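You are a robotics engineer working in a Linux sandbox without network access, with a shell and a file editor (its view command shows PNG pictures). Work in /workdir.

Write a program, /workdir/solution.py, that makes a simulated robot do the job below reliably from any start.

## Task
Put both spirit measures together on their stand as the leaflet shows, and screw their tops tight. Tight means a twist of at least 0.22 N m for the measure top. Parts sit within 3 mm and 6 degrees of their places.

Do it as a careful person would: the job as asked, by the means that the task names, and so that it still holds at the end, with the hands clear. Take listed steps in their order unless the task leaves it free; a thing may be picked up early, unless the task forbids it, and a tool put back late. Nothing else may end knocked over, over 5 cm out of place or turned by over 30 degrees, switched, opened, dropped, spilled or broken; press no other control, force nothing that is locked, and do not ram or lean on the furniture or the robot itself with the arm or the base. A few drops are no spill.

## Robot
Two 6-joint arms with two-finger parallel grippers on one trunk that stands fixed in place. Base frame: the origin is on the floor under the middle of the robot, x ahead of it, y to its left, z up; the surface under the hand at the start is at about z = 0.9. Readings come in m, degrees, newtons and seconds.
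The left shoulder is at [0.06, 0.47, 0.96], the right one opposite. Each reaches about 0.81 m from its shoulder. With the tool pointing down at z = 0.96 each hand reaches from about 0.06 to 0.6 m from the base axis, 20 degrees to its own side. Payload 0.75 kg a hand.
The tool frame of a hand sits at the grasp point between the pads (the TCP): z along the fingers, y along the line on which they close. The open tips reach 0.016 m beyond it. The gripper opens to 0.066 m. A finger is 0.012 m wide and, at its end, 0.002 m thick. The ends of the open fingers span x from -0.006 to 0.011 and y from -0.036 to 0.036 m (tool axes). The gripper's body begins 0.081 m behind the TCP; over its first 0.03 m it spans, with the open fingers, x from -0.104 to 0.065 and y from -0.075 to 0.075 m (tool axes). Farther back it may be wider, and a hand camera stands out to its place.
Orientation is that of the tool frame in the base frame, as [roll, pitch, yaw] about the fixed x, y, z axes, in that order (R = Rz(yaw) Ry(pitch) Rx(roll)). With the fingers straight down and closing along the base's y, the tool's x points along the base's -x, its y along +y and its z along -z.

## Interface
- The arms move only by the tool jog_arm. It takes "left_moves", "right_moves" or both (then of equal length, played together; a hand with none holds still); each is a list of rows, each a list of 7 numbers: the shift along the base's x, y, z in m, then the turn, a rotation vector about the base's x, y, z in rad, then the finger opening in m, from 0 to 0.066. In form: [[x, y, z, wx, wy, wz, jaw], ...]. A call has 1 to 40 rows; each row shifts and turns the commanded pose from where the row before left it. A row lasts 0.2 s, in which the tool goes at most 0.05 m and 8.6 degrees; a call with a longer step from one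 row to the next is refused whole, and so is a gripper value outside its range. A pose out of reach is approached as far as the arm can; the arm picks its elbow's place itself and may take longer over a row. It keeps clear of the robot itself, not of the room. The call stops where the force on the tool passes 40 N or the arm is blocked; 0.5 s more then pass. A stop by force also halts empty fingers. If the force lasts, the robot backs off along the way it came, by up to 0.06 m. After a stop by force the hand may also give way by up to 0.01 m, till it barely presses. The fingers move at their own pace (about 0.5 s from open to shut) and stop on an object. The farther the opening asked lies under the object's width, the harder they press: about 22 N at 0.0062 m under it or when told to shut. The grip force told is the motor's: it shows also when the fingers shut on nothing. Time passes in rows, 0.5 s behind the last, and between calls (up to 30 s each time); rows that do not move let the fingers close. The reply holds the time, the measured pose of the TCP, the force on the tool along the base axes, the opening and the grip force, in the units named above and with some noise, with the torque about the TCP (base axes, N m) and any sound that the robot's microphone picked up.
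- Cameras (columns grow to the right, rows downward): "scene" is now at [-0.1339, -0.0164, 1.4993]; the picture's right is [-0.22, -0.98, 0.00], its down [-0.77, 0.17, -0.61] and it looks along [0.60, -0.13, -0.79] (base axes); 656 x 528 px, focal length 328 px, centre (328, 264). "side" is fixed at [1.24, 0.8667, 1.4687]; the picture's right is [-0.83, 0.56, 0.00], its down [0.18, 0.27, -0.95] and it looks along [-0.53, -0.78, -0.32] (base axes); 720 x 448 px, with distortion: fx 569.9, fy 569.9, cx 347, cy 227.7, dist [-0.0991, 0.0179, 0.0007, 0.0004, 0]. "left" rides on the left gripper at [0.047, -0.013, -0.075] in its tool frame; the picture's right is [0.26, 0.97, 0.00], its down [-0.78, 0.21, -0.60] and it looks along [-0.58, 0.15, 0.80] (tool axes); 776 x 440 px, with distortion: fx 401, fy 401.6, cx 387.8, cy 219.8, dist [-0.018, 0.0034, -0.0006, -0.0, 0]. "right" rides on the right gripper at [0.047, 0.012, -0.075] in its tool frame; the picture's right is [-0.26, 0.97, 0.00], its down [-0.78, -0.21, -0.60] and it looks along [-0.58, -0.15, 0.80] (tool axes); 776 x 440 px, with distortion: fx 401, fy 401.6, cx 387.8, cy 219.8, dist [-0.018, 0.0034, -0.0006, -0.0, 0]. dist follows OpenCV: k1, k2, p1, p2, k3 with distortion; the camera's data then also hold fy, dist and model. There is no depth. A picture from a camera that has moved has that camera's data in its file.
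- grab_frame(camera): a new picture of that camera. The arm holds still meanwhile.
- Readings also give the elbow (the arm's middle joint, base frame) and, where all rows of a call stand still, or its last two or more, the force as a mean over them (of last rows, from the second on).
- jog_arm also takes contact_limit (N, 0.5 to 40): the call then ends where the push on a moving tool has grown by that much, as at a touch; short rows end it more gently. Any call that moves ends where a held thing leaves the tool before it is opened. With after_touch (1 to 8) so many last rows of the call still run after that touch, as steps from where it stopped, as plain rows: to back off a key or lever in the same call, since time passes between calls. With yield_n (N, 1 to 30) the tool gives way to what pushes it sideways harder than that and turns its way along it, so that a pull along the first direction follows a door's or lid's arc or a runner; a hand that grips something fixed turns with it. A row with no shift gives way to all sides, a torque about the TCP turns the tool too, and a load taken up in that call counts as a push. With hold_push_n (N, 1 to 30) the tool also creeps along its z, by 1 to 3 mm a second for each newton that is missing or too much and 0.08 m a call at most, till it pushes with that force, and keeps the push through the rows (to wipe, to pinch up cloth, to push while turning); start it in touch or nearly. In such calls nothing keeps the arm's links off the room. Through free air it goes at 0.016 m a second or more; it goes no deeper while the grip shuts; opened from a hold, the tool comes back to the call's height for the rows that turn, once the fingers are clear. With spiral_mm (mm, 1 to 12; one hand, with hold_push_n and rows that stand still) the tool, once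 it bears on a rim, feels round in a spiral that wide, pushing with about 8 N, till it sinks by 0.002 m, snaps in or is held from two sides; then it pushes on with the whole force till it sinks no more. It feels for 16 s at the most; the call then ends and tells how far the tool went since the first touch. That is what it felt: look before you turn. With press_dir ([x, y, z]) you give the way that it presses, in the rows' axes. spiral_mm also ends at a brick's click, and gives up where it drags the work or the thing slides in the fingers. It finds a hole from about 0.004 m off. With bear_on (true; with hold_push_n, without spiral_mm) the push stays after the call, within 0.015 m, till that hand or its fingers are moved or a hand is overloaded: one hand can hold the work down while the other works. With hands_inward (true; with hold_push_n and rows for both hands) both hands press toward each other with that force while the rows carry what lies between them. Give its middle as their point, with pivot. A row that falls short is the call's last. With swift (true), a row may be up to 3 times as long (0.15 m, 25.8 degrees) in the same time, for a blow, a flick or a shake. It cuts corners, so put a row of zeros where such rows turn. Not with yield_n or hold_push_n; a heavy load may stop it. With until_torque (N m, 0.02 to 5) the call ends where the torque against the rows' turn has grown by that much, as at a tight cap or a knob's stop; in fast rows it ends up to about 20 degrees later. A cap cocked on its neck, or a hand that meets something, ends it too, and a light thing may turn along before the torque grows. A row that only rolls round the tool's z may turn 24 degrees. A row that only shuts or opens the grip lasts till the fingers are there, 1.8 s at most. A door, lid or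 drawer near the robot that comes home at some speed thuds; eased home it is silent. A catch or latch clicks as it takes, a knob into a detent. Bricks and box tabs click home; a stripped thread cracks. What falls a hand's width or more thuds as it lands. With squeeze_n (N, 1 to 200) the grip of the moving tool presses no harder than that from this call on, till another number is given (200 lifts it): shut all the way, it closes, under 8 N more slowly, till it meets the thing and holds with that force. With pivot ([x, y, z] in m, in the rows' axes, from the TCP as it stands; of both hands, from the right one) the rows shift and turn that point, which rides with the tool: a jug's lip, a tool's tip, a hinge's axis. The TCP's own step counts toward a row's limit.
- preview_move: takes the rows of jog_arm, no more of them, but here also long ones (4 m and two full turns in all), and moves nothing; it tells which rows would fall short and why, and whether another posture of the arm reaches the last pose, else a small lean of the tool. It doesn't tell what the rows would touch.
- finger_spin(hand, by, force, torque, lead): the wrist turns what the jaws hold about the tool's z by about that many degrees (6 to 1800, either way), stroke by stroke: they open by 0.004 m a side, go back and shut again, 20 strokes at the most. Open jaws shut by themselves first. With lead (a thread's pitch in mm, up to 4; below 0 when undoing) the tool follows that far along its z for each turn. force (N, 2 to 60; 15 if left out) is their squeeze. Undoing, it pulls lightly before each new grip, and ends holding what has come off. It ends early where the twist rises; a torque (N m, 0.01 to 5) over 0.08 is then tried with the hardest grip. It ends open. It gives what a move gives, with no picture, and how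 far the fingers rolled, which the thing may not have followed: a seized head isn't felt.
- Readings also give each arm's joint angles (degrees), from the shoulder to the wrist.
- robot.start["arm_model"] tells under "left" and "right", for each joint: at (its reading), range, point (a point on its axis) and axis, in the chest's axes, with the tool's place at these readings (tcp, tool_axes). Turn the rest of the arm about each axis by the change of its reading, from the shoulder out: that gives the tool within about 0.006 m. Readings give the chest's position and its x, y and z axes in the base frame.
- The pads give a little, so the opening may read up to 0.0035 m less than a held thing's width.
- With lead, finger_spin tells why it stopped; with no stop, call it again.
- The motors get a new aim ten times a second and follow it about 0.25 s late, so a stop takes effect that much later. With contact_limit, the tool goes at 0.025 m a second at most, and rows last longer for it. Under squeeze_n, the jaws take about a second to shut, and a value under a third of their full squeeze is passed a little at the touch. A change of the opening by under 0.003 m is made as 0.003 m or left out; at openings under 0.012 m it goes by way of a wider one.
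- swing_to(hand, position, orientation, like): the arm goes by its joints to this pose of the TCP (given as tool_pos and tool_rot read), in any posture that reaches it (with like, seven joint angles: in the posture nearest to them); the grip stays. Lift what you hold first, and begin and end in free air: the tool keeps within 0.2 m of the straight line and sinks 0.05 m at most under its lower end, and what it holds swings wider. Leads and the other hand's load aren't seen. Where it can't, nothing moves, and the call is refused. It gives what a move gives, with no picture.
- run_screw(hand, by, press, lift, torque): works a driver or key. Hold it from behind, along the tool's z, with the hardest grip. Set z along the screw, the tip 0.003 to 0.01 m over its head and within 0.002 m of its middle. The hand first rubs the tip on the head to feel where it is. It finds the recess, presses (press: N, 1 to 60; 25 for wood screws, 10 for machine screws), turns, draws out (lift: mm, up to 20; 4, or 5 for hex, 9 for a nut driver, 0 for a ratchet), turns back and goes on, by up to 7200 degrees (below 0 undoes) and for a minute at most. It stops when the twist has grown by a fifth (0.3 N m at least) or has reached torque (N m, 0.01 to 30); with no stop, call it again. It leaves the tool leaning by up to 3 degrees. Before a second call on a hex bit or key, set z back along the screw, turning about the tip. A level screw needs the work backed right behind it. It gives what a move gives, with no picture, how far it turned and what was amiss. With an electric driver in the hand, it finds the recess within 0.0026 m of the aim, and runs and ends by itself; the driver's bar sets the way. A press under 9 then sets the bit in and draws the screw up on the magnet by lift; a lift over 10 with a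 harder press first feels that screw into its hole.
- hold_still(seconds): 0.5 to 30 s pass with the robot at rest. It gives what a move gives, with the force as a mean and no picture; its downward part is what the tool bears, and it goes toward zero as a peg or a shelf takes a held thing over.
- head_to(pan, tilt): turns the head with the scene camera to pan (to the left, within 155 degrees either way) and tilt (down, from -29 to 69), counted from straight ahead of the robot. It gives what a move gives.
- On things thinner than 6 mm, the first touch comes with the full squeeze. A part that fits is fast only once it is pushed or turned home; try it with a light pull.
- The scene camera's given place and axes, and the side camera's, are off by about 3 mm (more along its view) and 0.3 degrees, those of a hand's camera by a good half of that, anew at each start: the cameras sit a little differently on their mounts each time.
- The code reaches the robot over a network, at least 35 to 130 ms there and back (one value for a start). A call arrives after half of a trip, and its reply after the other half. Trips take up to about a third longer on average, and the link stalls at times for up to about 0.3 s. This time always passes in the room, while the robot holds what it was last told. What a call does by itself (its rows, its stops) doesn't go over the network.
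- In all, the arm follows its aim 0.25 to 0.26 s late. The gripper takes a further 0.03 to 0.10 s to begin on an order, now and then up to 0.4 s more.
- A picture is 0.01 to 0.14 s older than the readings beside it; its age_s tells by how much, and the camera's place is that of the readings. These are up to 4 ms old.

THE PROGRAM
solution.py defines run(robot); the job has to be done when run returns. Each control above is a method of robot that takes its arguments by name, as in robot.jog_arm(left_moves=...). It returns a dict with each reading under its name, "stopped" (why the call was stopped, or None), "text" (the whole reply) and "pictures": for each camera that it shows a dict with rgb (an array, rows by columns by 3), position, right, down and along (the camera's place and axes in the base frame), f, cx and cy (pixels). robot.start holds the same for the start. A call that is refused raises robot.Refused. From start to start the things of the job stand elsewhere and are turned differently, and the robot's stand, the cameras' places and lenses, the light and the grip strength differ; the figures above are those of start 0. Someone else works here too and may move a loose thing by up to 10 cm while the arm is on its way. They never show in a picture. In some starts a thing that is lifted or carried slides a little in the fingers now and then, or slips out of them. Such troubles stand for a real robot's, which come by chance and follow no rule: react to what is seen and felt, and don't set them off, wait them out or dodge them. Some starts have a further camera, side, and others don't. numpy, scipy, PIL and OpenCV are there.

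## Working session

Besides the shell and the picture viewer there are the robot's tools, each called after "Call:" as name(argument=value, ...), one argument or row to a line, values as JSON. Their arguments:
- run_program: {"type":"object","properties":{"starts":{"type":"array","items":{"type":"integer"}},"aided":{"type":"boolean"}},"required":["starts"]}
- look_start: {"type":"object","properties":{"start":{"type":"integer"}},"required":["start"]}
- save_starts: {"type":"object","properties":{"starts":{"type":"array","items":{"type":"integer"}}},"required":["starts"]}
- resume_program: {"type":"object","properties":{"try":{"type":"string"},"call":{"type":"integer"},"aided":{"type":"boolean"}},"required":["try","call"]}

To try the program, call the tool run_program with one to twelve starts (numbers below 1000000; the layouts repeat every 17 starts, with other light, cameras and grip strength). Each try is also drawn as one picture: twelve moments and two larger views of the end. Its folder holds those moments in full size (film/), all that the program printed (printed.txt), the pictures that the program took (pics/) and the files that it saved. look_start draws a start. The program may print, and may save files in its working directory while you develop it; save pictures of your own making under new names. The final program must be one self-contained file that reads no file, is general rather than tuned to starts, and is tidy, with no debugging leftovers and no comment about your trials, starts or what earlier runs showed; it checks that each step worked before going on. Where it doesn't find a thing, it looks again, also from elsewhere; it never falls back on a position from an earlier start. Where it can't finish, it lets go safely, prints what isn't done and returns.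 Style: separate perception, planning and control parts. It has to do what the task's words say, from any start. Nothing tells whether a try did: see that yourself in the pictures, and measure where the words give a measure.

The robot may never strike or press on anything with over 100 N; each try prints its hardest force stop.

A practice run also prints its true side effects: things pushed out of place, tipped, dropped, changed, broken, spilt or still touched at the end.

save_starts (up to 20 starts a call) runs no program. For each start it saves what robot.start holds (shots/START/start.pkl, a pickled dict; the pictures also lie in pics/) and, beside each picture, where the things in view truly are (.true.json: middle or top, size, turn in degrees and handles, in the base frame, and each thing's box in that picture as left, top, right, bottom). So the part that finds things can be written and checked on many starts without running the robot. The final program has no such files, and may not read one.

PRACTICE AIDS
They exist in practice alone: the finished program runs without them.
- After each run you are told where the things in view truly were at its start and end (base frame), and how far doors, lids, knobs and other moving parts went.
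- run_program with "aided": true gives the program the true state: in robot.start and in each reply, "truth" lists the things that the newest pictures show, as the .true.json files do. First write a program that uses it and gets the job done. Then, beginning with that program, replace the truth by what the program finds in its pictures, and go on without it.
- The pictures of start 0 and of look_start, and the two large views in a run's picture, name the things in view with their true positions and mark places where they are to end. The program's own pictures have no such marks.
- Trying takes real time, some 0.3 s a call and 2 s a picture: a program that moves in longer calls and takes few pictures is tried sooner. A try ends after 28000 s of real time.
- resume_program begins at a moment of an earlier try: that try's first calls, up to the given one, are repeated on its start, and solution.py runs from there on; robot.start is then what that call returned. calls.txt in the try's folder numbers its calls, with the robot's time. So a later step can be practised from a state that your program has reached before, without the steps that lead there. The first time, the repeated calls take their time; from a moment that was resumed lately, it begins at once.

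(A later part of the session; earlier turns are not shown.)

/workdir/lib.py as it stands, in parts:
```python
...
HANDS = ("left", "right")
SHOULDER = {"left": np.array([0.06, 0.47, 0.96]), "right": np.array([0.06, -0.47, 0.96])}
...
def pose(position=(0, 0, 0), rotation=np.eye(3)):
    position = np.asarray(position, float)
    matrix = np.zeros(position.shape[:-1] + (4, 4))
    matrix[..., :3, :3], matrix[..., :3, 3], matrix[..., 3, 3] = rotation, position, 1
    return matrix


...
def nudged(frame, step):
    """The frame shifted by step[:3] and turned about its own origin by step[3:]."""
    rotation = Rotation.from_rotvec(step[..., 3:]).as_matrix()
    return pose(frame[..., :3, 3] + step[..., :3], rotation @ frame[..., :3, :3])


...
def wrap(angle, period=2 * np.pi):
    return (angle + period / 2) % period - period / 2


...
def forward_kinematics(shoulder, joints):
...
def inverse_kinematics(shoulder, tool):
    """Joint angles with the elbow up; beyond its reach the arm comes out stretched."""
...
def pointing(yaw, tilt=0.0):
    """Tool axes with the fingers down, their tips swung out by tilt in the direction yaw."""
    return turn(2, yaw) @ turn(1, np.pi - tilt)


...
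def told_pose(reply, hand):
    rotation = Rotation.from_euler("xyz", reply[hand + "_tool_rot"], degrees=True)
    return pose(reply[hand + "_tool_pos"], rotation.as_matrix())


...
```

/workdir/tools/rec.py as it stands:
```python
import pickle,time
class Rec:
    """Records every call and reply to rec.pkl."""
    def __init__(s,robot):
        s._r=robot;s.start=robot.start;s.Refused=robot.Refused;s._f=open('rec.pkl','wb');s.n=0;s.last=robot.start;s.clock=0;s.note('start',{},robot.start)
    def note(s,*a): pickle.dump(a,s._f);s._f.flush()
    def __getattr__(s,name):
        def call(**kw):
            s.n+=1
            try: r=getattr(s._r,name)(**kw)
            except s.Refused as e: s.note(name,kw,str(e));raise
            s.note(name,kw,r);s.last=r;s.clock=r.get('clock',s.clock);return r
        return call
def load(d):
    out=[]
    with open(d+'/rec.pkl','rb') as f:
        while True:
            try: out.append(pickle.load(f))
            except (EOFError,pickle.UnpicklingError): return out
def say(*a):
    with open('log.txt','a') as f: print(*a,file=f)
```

```bash
cd /workdir; cat > /tmp/cmd0.py <<'EOF'
import sys; sys.path[:0]=['/workdir','/workdir/tools']
from rec import load
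from lib import *
from scipy.optimize import least_squares
np.set_printoptions(precision=1,suppress=True,linewidth=220)
for s in sys.argv[1:]:
    R=load('runs/'+s)
    for h in HANDS:
        C=told_pose(R[0][2],h);C0=C.copy();D=[]
        for n,k,r in R[1:]:
            if isinstance(r,str): continue
            if n=='finger_spin' and k['hand']==h: break
            if n!='jog_arm' or h+'_moves' not in k: continue
            if r['stopped'] or 'hold_push_n' in k: break
            for row in k[h+'_moves']: C=nudged(C,np.array(row[:6]))
            if not np.any(np.array(k[h+'_moves'][-1][:6])): D.append((C,told_pose(r,h)))
        if len(D)<25: continue
        Cs=np.array([d[0] for d in D]);q=inverse_kinematics(SHOULDER[h],np.array([d[1] for d in D]))
        def res(p,show=False):
            C=Cs@pose(rotation=Rotation.from_rotvec(np.r_[p[:2],0]).as_matrix());C[:,:3,3]+=p[2:5]
            e=wrap(inverse_kinematics(SHOULDER[h],C)-q)
            if show: return e.mean(0)*1e3,e.std(0)*1e3
            return ((e-e.mean(0))/[3,10,5,2,3,2]*1e3).ravel()
        f=least_squares(lambda p:res(np.r_[p,0,0,0]),np.zeros(2)).x
        g=Rotation.from_matrix(C0[:3,:3].T@pointing(0)).as_rotvec()
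        print(s[-3:],h[0],len(D),'fit',f*1e3,'guess',g*1e3,'| std0',res(np.zeros(5),1)[1],'fit',res(np.r_[f,0,0,0],1)[1],'mean',res(np.r_[f,0,0,0],1)[0],C0[:3,3]*1e3)
EOF
python /tmp/cmd0.py 030_start13{2,3,4,5,6,7,8} 030_start14{0,1,2,3}
```

```text
132 l 25 fit [ 19.5 -11.6] guess [ 8.7 -7.  -1.8] | std0 [14.8 17.  12.5 10.2  8.8 13. ] fit [ 6.  17.  10.1  3.7  6.   6.4] mean [ -0.1   0.9   7.1  -4.1 -20.6   4. ] [ 314.2  164.7 1119.8]
132 r 50 fit [-24.1   0.5] guess [-10.5  -5.2   0. ] | std0 [11.2 14.8 12.4  8.3 10.8 11.2] fit [ 5.6 14.5 10.3  4.1  8.2  6.3] mean [ -0.1  -4.4  13.7   7.9 -21.9  -4.8] [ 276.   -89.6 1118.8]
133 l 71 fit [13.9 -4.7] guess [ 8.7 -5.2 -1.8] | std0 [ 8.9 15.4 12.6 19.8  9.7 22.7] fit [ 4.3 15.5 10.5  6.   7.   7. ] mean [  1.4   1.5  -3.2  -0.8 -11.1   0.2] [ 314.8  163.8 1119.9]
133 r 82 fit [-16.8  -1.6] guess [-10.5  -3.5   0. ] | std0 [12.8 19.3 15.4 15.5 17.2 19.4] fit [ 9.3 17.9  9.3  6.2  6.2  8.8] mean [ -1.    3.8   2.2   0.8 -16.3  -2.8] [ 262.4 -124.1 1119.3]
134 l 168 fit [12.5 -6.7] guess [ 7.  -5.2 -0. ] | std0 [ 9.9 15.6 14.5 14.3 11.3 13.1] fit [ 8.1 15.2 10.6  5.9  7.2  6.2] mean [-1.1 -4.7 -0.7 -0.2 -8.1  0.8] [ 292.5  200.6 1121.6]
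134 r 181 fit [-16.9  -2.9] guess [-10.5  -5.2   0. ] | std0 [10.  18.3 14.8 11.1 14.  13.3] fit [ 7.9 18.  12.9  6.2  8.4  8.5] mean [  1.3   8.3   3.6  -1.5 -19.8   2.8] [ 275.   -92.4 1119.9]
135 l 25 fit [ 19.3 -10.2] guess [ 8.7 -7.  -1.8] | std0 [18.9 16.  16.6 10.4 15.6 16.6] fit [ 5.2 16.  13.8  3.   5.6  6.2] mean [ -0.1  -3.    9.4  -4.9 -23.8   2.6] [ 261.4  125.5 1119.7]
135 r 109 fit [-22.  -10.9] guess [-12.2  -7.    0. ] | std0 [16.6 18.6 21.1 19.6 21.6 21.4] fit [ 8.6 17.  13.4  5.1  8.3  7.2] mean [ -1.8   3.4   2.6  -1.  -20.3   5.8] [ 273.7  -96.6 1118.8]
136 l 28 fit [20.5 -2.8] guess [12.2 -7.  -0. ] | std0 [14.8 17.3 14.2 13.4 10.5 15.5] fit [ 6.9 17.5 13.8  6.   7.5  8.2] mean [ -0.9   6.2  10.7  -2.7 -23.9   2.1] [ 281.4   72.6 1118. ]
136 r 68 fit [-13.2  -8.3] guess [-10.5  -5.2   1.8] | std0 [12.1 16.7 12.9 10.9  9.6 12.8] fit [ 7.  17.4 10.   4.2  6.7  6.9] mean [ -0.5   9.2   0.6  -0.6 -21.7   2.5] [ 266.5 -115.3 1146.8]
137 l 118 fit [20.8 -3.8] guess [10.5 -5.2 -1.8] | std0 [ 9.1 17.4 18.7  8.8 13.5 10.6] fit [ 7.1 16.7 12.2  5.2  6.1  6.6] mean [ -4.2   1.1   7.9  -4.  -22.7   1.2] [ 265.2  118.4 1119.8]
137 r 95 fit [-20.2  -3.6] guess [-12.2  -5.2   0. ] | std0 [11.  15.4 19.6 12.7 20.3 10.7] fit [ 6.4 14.4 12.8  5.6  7.2  6.1] mean [  1.1   4.8   0.2   2.1 -17.2   3.8] [ 270.4 -104.7 1118.7]
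138 l 85 fit [19.6 -9.3] guess [10.5 -8.7 -1.8] | std0 [11.3 17.  12.6 13.  11.6 18.3] fit [ 4.9 18.2  9.8  4.3  6.9  6.6] mean [  1.2  -2.2   2.4  -4.7 -17.7   3.5] [ 260.9  126.7 1142.5]
138 r 236 fit [-15.6  -3.9] guess [-7.  -3.5 -1.7] | std0 [ 7.4 17.5 14.4  8.3 14.8  9.1] fit [ 5.2 16.8  9.9  4.6  7.3  5.4] mean [  0.4  -1.9   0.3   1.  -13.5   0.1] [ 262.9 -122.4 1120.7]
140 r 276 fit [-13.   -6.3] guess [-7.  -5.2  1.8] | std0 [ 7.3 15.7 12.1  9.8 13.1 10.3] fit [ 5.1 15.3  9.   4.3  7.4  5.6] mean [  2.6  -1.1   0.2   0.2 -13.4   0.8] [ 310.8 -169.1 1121. ]
141 l 82 fit [24.2 -8.1] guess [10.5 -7.  -1.8] | std0 [ 8.1 19.8 18.1 27.4 14.2 33. ] fit [ 4.  18.  13.   6.4  7.8  8.5] mean [  0.7  -0.2   9.1  -6.  -24.1   4.9] [ 277.3   84.3 1118.6]
141 r 261 fit [-17.8  -2.7] guess [-10.5  -5.2   0. ] | std0 [ 7.6 19.9 13.8 13.8 14.6 15.3] fit [ 4.7 19.2  9.9  4.7  6.6  5.7] mean [  3.9  -2.6   9.1   0.4 -19.9   5. ] [ 266.3 -115.3 1119.6]
142 l 105 fit [16.   2.7] guess [10.5 -7.  -1.8] | std0 [13.3 22.7 16.   9.  14.6 12.2] fit [ 9.1 22.3 15.6  6.4 11.2  9.3] mean [ -3.2   7.8   2.    2.1 -17.3  -5.3] [ 278.    82.9 1119.1]
142 r 110 fit [-45.6  51.2] guess [-10.5  -7.    1.8] | std0 [ 44.3 102.2  63.7 176.9 110.4 190.9] fit [ 48.9 104.8 102.5  48.2 112.2  50. ] mean [ 31.7 144.6 -48.   23.5 -50.  -35.7] [ 266.4 -114.5 1118.9]
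143 l 121 fit [15.6 -6. ] guess [10.5 -7.  -0. ] | std0 [13.7 16.9 18.4 19.  14.7 21.1] fit [ 8.6 16.5 14.2  5.8  8.   9.9] mean [ -2.6   0.3   4.9   1.4 -19.8  -3.9] [ 269.3  109.3 1120.3]
143 r 178 fit [-18.7  -4.6] guess [-8.7 -5.2  1.8] | std0 [13.6 17.3 15.4 19.7 13.8 21.7] fit [ 7.  16.5 11.   5.3  6.6  7. ] mean [  0.8  -0.6   6.5   1.4 -17.5   1. ] [ 262.5 -123.1 1120.7]
```

```bash
cd /workdir; cat > /tmp/cmd1.py <<'EOF'
import sys; sys.path[:0]=['/workdir','/workdir/tools']
from rec import load
from lib import *
from scipy.optimize import least_squares
np.set_printoptions(precision=1,suppress=True,linewidth=220)
def rep(s,h,why,D):
        if len(D)<20: return
        Cs=np.array([d[0] for d in D]);q=inverse_kinematics(SHOULDER[h],np.array([d[1] for d in D]))
        if np.ptp(q[:,5])<2: return
        def res(p,show=False):
            C=Cs@pose(rotation=Rotation.from_rotvec(np.r_[p[:2],0]).as_matrix());C[:,:3,3]+=p[2:5]
            e=wrap(inverse_kinematics(SHOULDER[h],C)-q)
            if show: return e.mean(0)*1e3,e.std(0)*1e3
            return ((e-e.mean(0))/[3,10,5,2,3,2]*1e3).ravel()
        f=least_squares(lambda p:res(np.r_[p,0,0,0]),np.zeros(2)).x
        print(s[-3:],h[0],why,len(D),'fit',f*1e3,'| std0',res(np.zeros(5),1)[1],'fit',res(np.r_[f,0,0,0],1)[1],'mean',res(np.r_[f,0,0,0],1)[0])
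for s in sys.argv[1:]:
    R=load('runs/'+s)
    for h in HANDS:
        C=told_pose(R[0][2],h);D=[];why='start'
        for n,k,r in R[1:]:
            if isinstance(r,str): continue
            new=None
            if n in('finger_spin','swing_to') and k['hand']==h: new=n
            elif n!='jog_arm' or h+'_moves' not in k: continue
            elif r['stopped'] or 'hold_push_n' in k: new='press' if 'hold_push_n' in k else 'stop'
            if new:
                if why!='start': rep(s,h,why,D)
                why=new;D=[];C=told_pose(r,h);continue
            for row in k[h+'_moves']: C=nudged(C,np.array(row[:6]))
            if not np.any(np.array(k[h+'_moves'][-1][:6])): D.append((C,told_pose(r,h)))
        if why!='start': rep(s,h,why,D)
EOF
python /tmp/cmd1.py 030_start13{2,3,4,5,6,7,8} 030_start14{0,1,2,3}
```

```text
132 l press 67 fit [ 0.1 -3.3] | std0 [ 9.2 15.5  7.8  9.5  7.2 10.1] fit [ 9.3 15.6  7.7  8.7  7.4 10.4] mean [ -2.5 -12.7  20.6  -4.7 -17.5  -3.3]
132 r stop 75 fit [ 9.3 -4.8] | std0 [ 7.8 16.8 10.9 13.   8.6 11.1] fit [ 6.5 17.1  9.8  5.3  6.7  6.9] mean [ -0.7 -10.4  14.5   1.8 -16.6   3.1]
132 r press 144 fit [ -3.3 -14.3] | std0 [ 3.5 17.8 11.   6.1 11.2  5.2] fit [ 3.1 18.1  8.7  3.1  5.9  4.4] mean [ -0.1 -16.8  15.8  -0.2 -16.8  -2.5]
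132 r finger_spin 39 fit [  5.3 -21.6] | std0 [ 7.6 22.6 15.9 13.7 13.5 11.5] fit [ 3.4 21.6 12.1  3.3  5.   4.9] mean [  0.   -0.7  20.1  -1.1 -37.6   4.3]
132 r finger_spin 36 fit [13.4 17.8] | std0 [ 4.8 18.4 11.2  5.5 10.6  7.5] fit [ 3.7 17.2  8.8  3.6  5.4  5.1] mean [ -1.2  -9.1  14.1   1.5 -23.8  -1. ]
133 r press 118 fit [  4.9 -13.8] | std0 [ 7.  20.5 12.9  6.  11.5  8. ] fit [ 5.5 21.8 14.3  3.6  9.8  5.1] mean [  1.5 -18.2  22.9   0.6 -22.3  -0.5]
133 r finger_spin 20 fit [21.6  6.1] | std0 [ 6.6 24.1 19.4 12.3 15.1 10.4] fit [ 2.5 22.4 16.5  2.2  6.6  4.1] mean [ -2.7  -5.5  21.    0.3 -36.5  -0.3]
133 r finger_spin 34 fit [11.  11.3] | std0 [ 6.5 22.4 12.7  5.3  9.3  8.1] fit [ 4.7 21.4  9.8  3.9  6.2  5.5] mean [ -1.7  -8.8  14.4   4.7 -25.3  -2.4]
134 r press 158 fit [-11.2 -11.4] | std0 [ 4.2 18.5 12.7  5.8 13.8  6.7] fit [ 3.6 18.  10.   3.5  6.3  5.3] mean [  1.   -8.5  19.6  -0.2 -22.2  -1.3]
134 r finger_spin 29 fit [ -2.4 -21.4] | std0 [ 3.4 31.5 27.5  3.6 23.3  3.7] fit [ 3.2 26.4 13.4  3.1  7.4  3.4] mean [ -1.8 -18.3  25.5   1.  -33.   -1.1]
134 r finger_spin 147 fit [25.6  8.6] | std0 [12.1 18.8 17.6 15.2 20.1 17.1] fit [ 5.1 13.   9.8  3.9  5.9  8.7] mean [ -2.6 -11.5  21.4   0.8 -22.3   3. ]
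135 l press 364 fit [ -6.2 -22.6] | std0 [18.4 17.  19.1 18.  18.7 14.2] fit [ 7.5 14.1 14.9  5.3  9.  13.5] mean [  5.3 -12.5  43.2   0.  -41.3  -2.7]
135 r press 101 fit [ -1.1 -16.3] | std0 [ 5.3 20.  14.5  7.5 13.9  5.5] fit [ 3.6 19.6 11.9  3.4  7.2  4.5] mean [ -0.   -7.8  25.6   1.  -28.4  -1.4]
135 r finger_spin 340 fit [ 22.3 -12.1] | std0 [15.9 15.7 17.4 15.  20.3 15.8] fit [ 5.9 11.5 11.7  4.8  6.7 11.1] mean [  1.  -15.7  42.3   1.  -36.8  11.9]
136 r press 166 fit [  0.6 -13.4] | std0 [ 5.5 18.6  9.9  6.8 10.   7.4] fit [ 4.3 18.7  9.1  3.4  6.3  5.5] mean [ -1.6 -16.3  19.9   0.6 -17.   -2.4]
137 r stop 154 fit [  1.4 -13.6] | std0 [ 5.7 17.4 13.   9.1 12.1  6. ] fit [ 3.7 16.8 10.5  3.6  6.8  5. ] mean [ -1.7  -4.1  16.8  -1.4 -24.6  -3. ]
137 r finger_spin 32 fit [21.2 13.8] | std0 [ 4.8 22.7 15.5  5.9  8.8 10. ] fit [ 2.4 20.5 11.6  2.6  4.8  3.3] mean [ -1.5 -13.7  13.9  -1.2 -18.8   6.4]
138 r finger_spin 38 fit [19.1 20.2] | std0 [ 6.  23.6 12.8 10.7 11.2 15.6] fit [ 3.  20.5  8.6  3.5  6.7  4.1] mean [  0.4  -5.8   9.3  -2.1 -18.3   6.1]
140 l press 55 fit [-6.2 -6.9] | std0 [ 6.2 16.8 13.4 10.  10.5  9.9] fit [ 4.6 17.3 12.3  5.9  9.1  8.6] mean [ -2.5   7.1  19.2   0.4 -22.8  -2. ]
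140 r finger_spin 30 fit [19.4 10.6] | std0 [ 5.9 20.9 14.8 14.1 15.8 14.7] fit [ 2.6 19.7  9.4  3.5  4.2  5. ] mean [ -1.2  -4.7   9.2  -1.2 -20.6   0.9]
141 r finger_spin 32 fit [  7.  -25.8] | std0 [ 6.4 27.6 15.9 11.2 16.1 10.1] fit [ 2.7 26.3 10.7  3.6  7.5  4. ] mean [  2.1  -4.4  28.4  -0.7 -41.    8. ]
142 r press 77 fit [-2.4  9.8] | std0 [ 4.2 12.2  7.3  9.8  6.3  9.7] fit [ 3.9 11.4  8.4  6.1  6.4  6.8] mean [ -8.7   4.2 -16.2  -1.8  -3.3   5.5]
142 r press 111 fit [-1.8 -1.3] | std0 [ 3.5 16.3  8.6  3.   5.9  4.4] fit [ 3.4 16.5  8.5  3.   5.7  4.2] mean [-2.2 -5.8 -1.8  0.7 -8.8 -6.4]
143 l press 378 fit [ -3.3 -17.5] | std0 [14.6 18.  17.8 16.4 15.5 12.2] fit [ 7.5 16.7 14.4  7.2  9.4 13.9] mean [  2.9 -19.2  56.3  -0.6 -46.   -1.6]
143 r finger_spin 354 fit [25.5 -0.2] | std0 [14.8 16.1 18.  14.2 20.1 16.1] fit [ 7.  14.4 14.4  2.9  7.6  9.4] mean [  1.  -10.7  30.6   0.1 -32.2  10.8]
```

```bash
cd /workdir; cat > /tmp/cmd2.py <<'EOF'
import sys,pickle; sys.path[:0]=['/workdir','/workdir/tools']
from rec import load
from lib import *
segs=[]
for s in [f'030_start{n}' for n in range(132,144) if n not in (139,142)]:
    R=load('runs/'+s)
    for h in HANDS:
        C=told_pose(R[0][2],h);D=[];why='start';q0=inverse_kinematics(SHOULDER[h],C);Cb=None
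        def flush():
            if len(D)>=15: segs.append(dict(s=s,h=h,why=why,q0=q0,Cb=Cb,C=np.array([d[0] for d in D]),q=np.array([d[1] for d in D]),dirn=np.array([d[2] for d in D]),F=np.array([d[3] for d in D])))
        qprev=q0
        for n,k,r in R[1:]:
            if isinstance(r,str): continue
            new=None
            if n in('finger_spin','swing_to') and k['hand']==h: new=n
            elif n!='jog_arm' or h+'_moves' not in k: continue
            elif r['stopped'] or 'hold_push_n' in k: new='press' if 'hold_push_n' in k else 'stop'
            q=inverse_kinematics(SHOULDER[h],told_pose(r,h))
            if new:
                flush();why=new;D=[];Cb=C;C=told_pose(r,h);q0=qprev=q;continue
            Cs=[C]
            for row in k[h+'_moves']: C=nudged(C,np.array(row[:6]));Cs.append(C)
            qc=inverse_kinematics(SHOULDER[h],np.array(Cs))
            # play operator on the commanded joints: 1 when it has surely been sliding
            dirn=np.zeros(6)
            for j in range(6):
                d=qc[-1,j]-qc[::-1,j];big=np.nonzero(abs(d)>0.06)[0]
                if len(big) and (d[:big[0]]*np.sign(d[big[0]])>=-1e-4).all(): dirn[j]=np.sign(d[big[0]])
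            if not np.any(np.array(k[h+'_moves'][-1][:6])) and dirn.any(): D.append((C,q,dirn,np.r_[r[h+'_wrist_force'],r[h+'_torque']]))
        flush()
pickle.dump(segs,open('/tmp/segs.pkl','wb'));print(len(segs),sum(len(s['q']) for s in segs))
EOF
python /tmp/cmd2.py
cat > /tmp/cmd3.py <<'EOF'
import sys,pickle; sys.path[:0]=['/workdir','/workdir/tools']
from lib import *
from scipy.optimize import least_squares
np.set_printoptions(precision=1,suppress=True,linewidth=220)
segs=[s for s in pickle.load(open('/tmp/segs.pkl','rb')) if len(s['q'])>=25]
def feats(q):
    T=forward_kinematics(np.zeros(3),q);rad=T[...,0,2]*np.cos(q[...,0])+T[...,1,2]*np.sin(q[...,0])
    return np.stack([np.sin(q[...,1]),np.sin(q[...,1]+q[...,2]),rad],-1)
def sag(g,q):
    f=feats(q);o=np.zeros(q.shape)
    o[...,1]=f@g[:3];o[...,2]=f[...,1:]@g[3:5];o[...,4]=f[...,2]*g[5];return o
def lead(s,p):
    C=s['C']@pose(rotation=Rotation.from_rotvec(p[3:]).as_matrix());C[:,:3,3]+=p[:3]
    return wrap(inverse_kinematics(SHOULDER[s['h']],C)-s['q'])
W=np.array([2,5,3,2,2,2])*1e-3
def res(x):
    g,fr=x[:6],x[6:12];out=[]
    for i,s in enumerate(segs):
        e=(lead(s,x[12+6*i:18+6*i])-sag(g,s['q'])-fr*s['dirn'])/W
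        out.append(e[s['dirn']!=0])
    return np.concatenate(out)
x=least_squares(res,np.zeros(12+6*len(segs)),loss='soft_l1',x_scale=1e-2,max_nfev=12).x
print('g',x[:6]*1e3,'fric',x[6:12]*1e3)
for i,s in enumerate(segs):
    p=x[12+6*i:18+6*i];e=lead(s,p)-sag(x[:6],s['q'])-x[6:12]*s['dirn'];e[s['dirn']==0]=np.nan
    C=forward_kinematics(SHOULDER[s['h']],s['q0'])@pose(rotation=Rotation.from_rotvec(p[3:]).as_matrix());C[:3,3]+=p[:3]
    l0=wrap(inverse_kinematics(SHOULDER[s['h']],C)-s['q0'])
    print(s['s'][-3:],s['h'][0],s['why'][:5],len(e),'pos',p[:3]*1e3,'lead0',l0*1e3,'sag0',sag(x[:6],s['q0'])[[1,2,4]]*1e3,'rms',np.sqrt(np.nanmean(e**2,0))*1e3)
EOF
time python /tmp/cmd3.py
```

```text
47 3533
g [-16.1 -11.9  -1.9  -5.7  -2.4  -2.8] fric [ 2.6 13.4  7.9  2.5  3.8  3.7]
132 l press 40 pos [ 4.8 -0.6  6.5] lead0 [  3.5  -2.2 -17.1  13.9   5.5 -13.6] sag0 [-16.4  -6.3  -1.6] rms [ 9.   7.4  6.7  7.3  4.4 10.6]
132 r start 32 pos [-0.8  0.   6.3] lead0 [ -3.8 -12.3  -3.   12.5  -6.6   0.1] sag0 [-19.4  -5.3   0. ] rms [ 6.9  8.3 12.7  9.3  8.8  8.7]
132 r stop 35 pos [0.5 2.  7.3] lead0 [  2.6 -13.4  -4.    5.1  -0.5  -1.8] sag0 [-15.3  -5.8  -1. ] rms [6.8 4.7 6.  4.7 4.2 5.6]
132 r press 73 pos [1.2 0.7 4.8] lead0 [-1.6 -9.2 -0.5  8.2 -7.3 -6.3] sag0 [-12.6  -6.3  -1.7] rms [3.3 4.5 5.5 2.9 4.7 4. ]
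133 l start 38 pos [-1.3  0.6  4.7] lead0 [  0.6 -13.4   2.1  -4.1  -5.7  -1.6] sag0 [-17.3  -5.5   0. ] rms [3.2 6.1 6.3 7.4 4.5 6.7]
133 r start 43 pos [-1.8 -1.6  7. ] lead0 [  2.  -17.1  -0.4  -0.5  -2.2   4. ] sag0 [-17.4  -5.5   0. ] rms [6.6 5.7 3.3 3.9 3.8 7.2]
133 r press 62 pos [1.5 1.2 6.5] lead0 [  2.4 -10.8  -5.6 -10.1  -1.1  12.1] sag0 [-13.5  -6.2  -1.4] rms [ 4.2 11.7 10.2  0.7  8.4  4. ]
134 l start 125 pos [-0.6  0.5  3.3] lead0 [  0.7 -11.4   2.4  -2.1  -7.2  -1.6] sag0 [-15.   -5.5   0. ] rms [7.4 5.9 6.1 3.4 4.8 5.4]
134 r start 96 pos [-1.7 -1.5  9. ] lead0 [  1.4 -14.1 -10.1   0.4   4.3   2.3] sag0 [-19.3  -5.4   0. ] rms [7.1 8.4 6.7 3.6 5.5 6.3]
134 r press 75 pos [1.2 0.3 7.6] lead0 [ -3.6 -14.9  -1.4   3.8  -5.5  -7.8] sag0 [-17.2  -6.2  -1.2] rms [3.2 6.  6.7 2.6 4.6 3.2]
134 r finge 127 pos [-0.3  0.7  7.7] lead0 [  2.  -16.4  -0.1  -1.   -7.7  -1.1] sag0 [-21.4  -5.5   0.2] rms [3.9 4.  5.7 2.6 4.3 4.9]
135 l press 325 pos [-1.4 -1.6 13.7] lead0 [ -4.4 -24.3  -1.8   1.8  -1.2  -2.8] sag0 [-21.   -6.4  -1.1] rms [ 6.2  5.5 10.3  2.7  7.7  6.8]
135 r start 58 pos [-2.  -1.6  8.2] lead0 [  4.2 -22.    4.3  -4.4  -8.5  -1.8] sag0 [-19.1  -5.4   0. ] rms [6.5 4.5 5.5 5.2 5.3 5.7]
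135 r press 51 pos [ 0.9  0.1 10.3] lead0 [ -0.3 -17.9  -4.7  -2.3  -0.    4.9] sag0 [-20.1  -6.   -0.5] rms [3.6 4.7 5.  3.4 4.5 2.1]
135 r finge 340 pos [-0.  -0.2 12.7] lead0 [ -1.7 -19.2  -9.1   3.7   2.1  -7.9] sag0 [-23.4  -5.6  -0. ] rms [4.5 4.7 6.2 2.5 4.8 5. ]
136 r start 41 pos [-2.2 -2.6  7. ] lead0 [  2.2 -14.7  -3.5  -1.7   4.3   2. ] sag0 [-18.1  -5.2   0. ] rms [3.4 5.4 3.3 3.2 4.6 4.9]
136 r press 87 pos [1.4 2.3 4.9] lead0 [ 1.4 -6.7 -4.3 -4.9 -6.3  4.8] sag0 [-12.9  -6.1  -1.4] rms [2.1 5.  4.1 2.  4.2 3.5]
137 l start 67 pos [0.5 2.4 8.3] lead0 [  5.4 -11.4 -12.5  -2.7   7.    1.1] sag0 [-17.8  -5.4   0. ] rms [5.7 7.4 7.1 2.7 4.4 3.9]
137 r start 53 pos [-1.5 -2.1  7.6] lead0 [ -0.1 -19.3   1.9   1.5  -3.7  -0.8] sag0 [-18.6  -5.4   0. ] rms [5.  4.2 5.3 3.7 5.  4.8]
137 r stop 67 pos [-1.5  0.2  9. ] lead0 [  3.3 -13.5 -11.1  -1.4   7.9   5.3] sag0 [-16.9  -6.   -0.4] rms [3.1 5.2 5.5 2.4 5.2 2.6]
138 l start 49 pos [-1.7  1.2  5. ] lead0 [ -1.1 -16.7   5.8  -2.4  -8.8  -0.9] sag0 [-17.4  -5.3   0. ] rms [4.6 5.5 6.5 3.3 4.6 4.3]
138 r start 113 pos [-1.6 -1.4  5.8] lead0 [  1.5 -15.    0.6   0.2  -2.8  -0.2] sag0 [-17.5  -5.5   0. ] rms [5.5 4.5 5.6 3.4 5.2 5.4]
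140 l press 31 pos [ 2.2 -1.1 10.5] lead0 [  1.4 -13.8 -11.4   3.5   7.3  -1.8] sag0 [-19.   -6.4  -1.4] rms [3.8 5.6 5.3 4.1 5.6 5.8]
140 r start 129 pos [-0.6 -1.5  5.2] lead0 [ -1.5 -12.9  -0.6   0.3  -2.5   0.3] sag0 [-16.9  -5.5   0. ] rms [5.  5.6 6.6 3.2 6.  4.5]
141 l start 53 pos [-0.7  1.4  8.6] lead0 [  0.5 -13.9  -8.7  -0.8   0.6  -0.5] sag0 [-19.7  -5.3   0. ] rms [3.5 4.2 4.3 3.2 3.9 3.7]
141 r start 134 pos [-0.1 -2.1  8.3] lead0 [ -2.8 -13.6  -9.4   0.7   3.7  -2.8] sag0 [-17.9  -5.4   0. ] rms [4.4 4.6 4.6 2.5 4.4 3.8]
143 l start 76 pos [-2.4  1.8  7.5] lead0 [ -1.8 -18.7   0.9  -2.4  -1.9  -0.8] sag0 [-18.3  -5.4   0. ] rms [6.1 5.3 7.1 2.6 5.4 5.3]
143 l press 343 pos [ 1.  -1.  15.8] lead0 [  0.2 -13.3 -20.2   2.    8.4   0.8] sag0 [-23.8  -7.1  -1.7] rms [5.3 5.4 6.9 2.8 5.4 5.3]
143 r start 108 pos [-1.  -1.2  6.7] lead0 [  1.  -14.4  -3.1  -0.7  -2.3   2.1] sag0 [-17.5  -5.5   0. ] rms [5.3 5.5 5.6 3.4 4.4 5.6]
143 r stop 30 pos [2.7 1.  7.1] lead0 [  0.3 -15.8  -2.3   2.1  -7.9   3.5] sag0 [-18.3  -5.2   0.1] rms [3.2 8.6 6.1 3.6 4.9 6.5]
143 r finge 354 pos [-1.5 -0.4 10.4] lead0 [  1.1 -28.9  17.3   1.7 -13.5  -6. ] sag0 [-24.5  -5.3   0.1] rms [5.7 4.5 7.4 2.4 5.7 5.4]
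real	0m14.688s
user	0m17.417s
sys	0m0.140s
```

```bash
cd /workdir; cat /tmp/rims.py | head -40; python /tmp/rims.py 030 | tail -70 | cut -c1-200; grep -n "def doubt_of" -A14 src/c_vision.py
```

```text
import re,glob,sys,collections
D=collections.defaultdict(list)
for f in sorted(glob.glob('runs/%s_start*/log.txt'%sys.argv[1])):
    kind=None;gap=None;sp=''
    for l in open(f):
        m=re.search(r'== (.*) \d\d ml',l)
        if m: kind=m[1]
        m=re.search(r'held .* gap ([\d.]+)',l)
        if m: gap=float(m[1])
        if '~' in l and 'rolled' not in l: sp='S'
        m=re.search(r'rim (\d+) \[(.*)\] -> \[(.*)\]',l)
        if m:
            a,b=[list(map(float,m[i].split())) for i in (2,3)];D[kind+(' sleeve' if m[1]=='52' else '')].append(f"{a[2]:.0f}>{b[2]:.1f}{sp}");sp=''
        m=re.search(r'let go \[.*gap ([\d.]+)',l)
        if m and abs(float(m[1])-gap)>.45 and kind!='seal ring': D[kind][-1]+=f'(g{float(m[1])-gap:+.1f})'
for k,v in D.items(): print(k,' '.join(v))
push bar 2>-9.0(g-0.5) -5>-5.1 4>-8.6 1>-9.6 4>-9.0 0>-9.0 4>-8.1 3>-6.1 4>-8.0 4>-7.7 3>-7.8 -3>-6.5 4>-9.2 4>-6.7 3>-8.8 1>-7.1 3>-8.2 2>-7.8 3>-11.9 4>-8.8 4>-6.3 2>-11.8 4>-9.3 -6>-8.0 2>-7.0
push bar sleeve 5>-9.8S 2>-27.8S 2>-6.8 4>-5.1 3>-6.6 5>-7.8 4>-7.7 3>-9.5S 3>-7.6 3>-30.1S 3>-29.9S 3>-5.3 4>-6.9 1>-3.0 4>-7.2 4>-6.8 3>-29.0S 2>-7.2 6>-7.5 3>-8.9 3>-8.0 8>-0.0S 3>-7.0 6>-3.4 4>-7.
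spring -0>-9.4 7>-9.4 1>-4.2 6>-9.4 4>-6.7 2>-8.1 2>-7.1 7>-10.3 6>-12.9 4>-10.2 8>-11.8 6>-9.8 0>-8.3 5>-10.4 1>-5.7 4>-8.1 1>-6.2 6>-9.1 -6>-5.1 7>-8.8 4>-10.8 4>-8.9
spring sleeve 4>-5.3 4>-16.8S 2>-6.9 2>-17.2S 1>-4.4 6>-11.9S 2>-7.9 2>-19.7S 0>-5.2 4>-5.3 4>-19.9S 2>-18.8S 3>-4.8 3>-8.4 2>-6.3 4>-8.1 5>-9.1 -1>-5.1 -0>-4.8 2>-6.4 4>-3.9 2>-7.2
valve body 1>-7.3 5>-4.4 2>-7.1 4>-8.6 1>-9.2(g-3.9) 4>-9.5 3>-6.3 5>-7.8 1>-8.8 4>-8.4 2>-6.1 5>-5.3 -1>-5.8(g-6.3) 4>-12.0 4>-4.6 3>-4.7 2>-8.3 -1>-6.5 4>-8.0 3>-61.5S 4>-9.0 1>-8.0 4>-5.7
seal ring 3>-4.7 8>-8.2 5>-5.7 6>-4.5 6>-4.2 5>-6.3 5>-11.0S 6>-7.2 6>-4.3 8>-8.5 4>-5.5 7>-4.5 3>-6.0 4>-6.4 3>-4.1 3>-5.1 4>-6.6 5>-6.1 4>-6.5 7>-8.0 0>-4.9 9>-7.9
plunger 2>-6.3 4>-4.4 1>-11.4S 6>-3.6 4>-8.2 1>-4.6 3>-4.3 6>-7.1 2>-6.6 5>-7.8 4>-7.1 6>-6.9 0>-9.3 3>-6.6 6>-10.7 5>-8.4 1>-7.3 3>-5.3 2>-8.6 3>-9.4 -0>-46.4S 4>-5.7
short chamber -0>-6.3 -1>-6.0S(g-0.6) 4>-5.1 4>-6.5 1>-5.9 2>-6.1 -1>-6.1 4>-6.1 3>-6.4 -4>-6.2 -0>-6.1
tall chamber 5>-6.3 7>-6.6 3>-6.3 7>-6.6 5>-6.9 4>-6.7 2>-5.9 -1>-3.6 4>-6.4 4>-6.1 4>-5.4
measure top 4>-9.1 4>-7.7 1>-8.4 4>-8.4 5>-9.0 -1>-9.0 -1>-5.5 1>-4.8 4>-8.2 8>-9.3 4>-6.1 0>-8.4 1>-6.3 4>-8.2 1>-7.5 -1>-7.9 3>-7.1 5>-8.4 4>-8.3 5>-9.0S
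cork collar 2>-5.5 5>-6.9 3>-8.2 5>-7.8 5>-3.5(g-3.6) 2>-7.4 4>-7.3(g-1.5) 2>-7.9(g-1.1) 4>-7.8 3>-6.8 4>-8.3 5>-5.8 3>-7.0(g-1.2) 1>-7.5 4>-7.9 2>-3.6 4>-5.8
197:def doubt_of(frame, shift, tilt, spin=None):
198-    """A covariance for a nudge of a frame, from spreads along and about its own axes."""
199-    spreads = np.r_[np.broadcast_to(shift, 3), np.broadcast_to(tilt, 2), tilt if spin is None else spin]
200-    both = np.kron(np.eye(2), frame[:3, :3])
201-    return both @ np.diag(spreads ** 2) @ both.T
202-
203-
204-def tint_of(view, kind, frame):
205-    """The middling tint of the part of a thing that is in view, or None."""
206-    points = apply(frame, kind.skin[~hidden(kind.shape, kind.skin, inverse(frame)[:3, 3])])
207-    points = points[view.shows(points)]
208-    return np.median(view.tints_at(points), 0) if len(points) > 3 else None
209-
210-
211-def colour_match(view, thing, frame):
```

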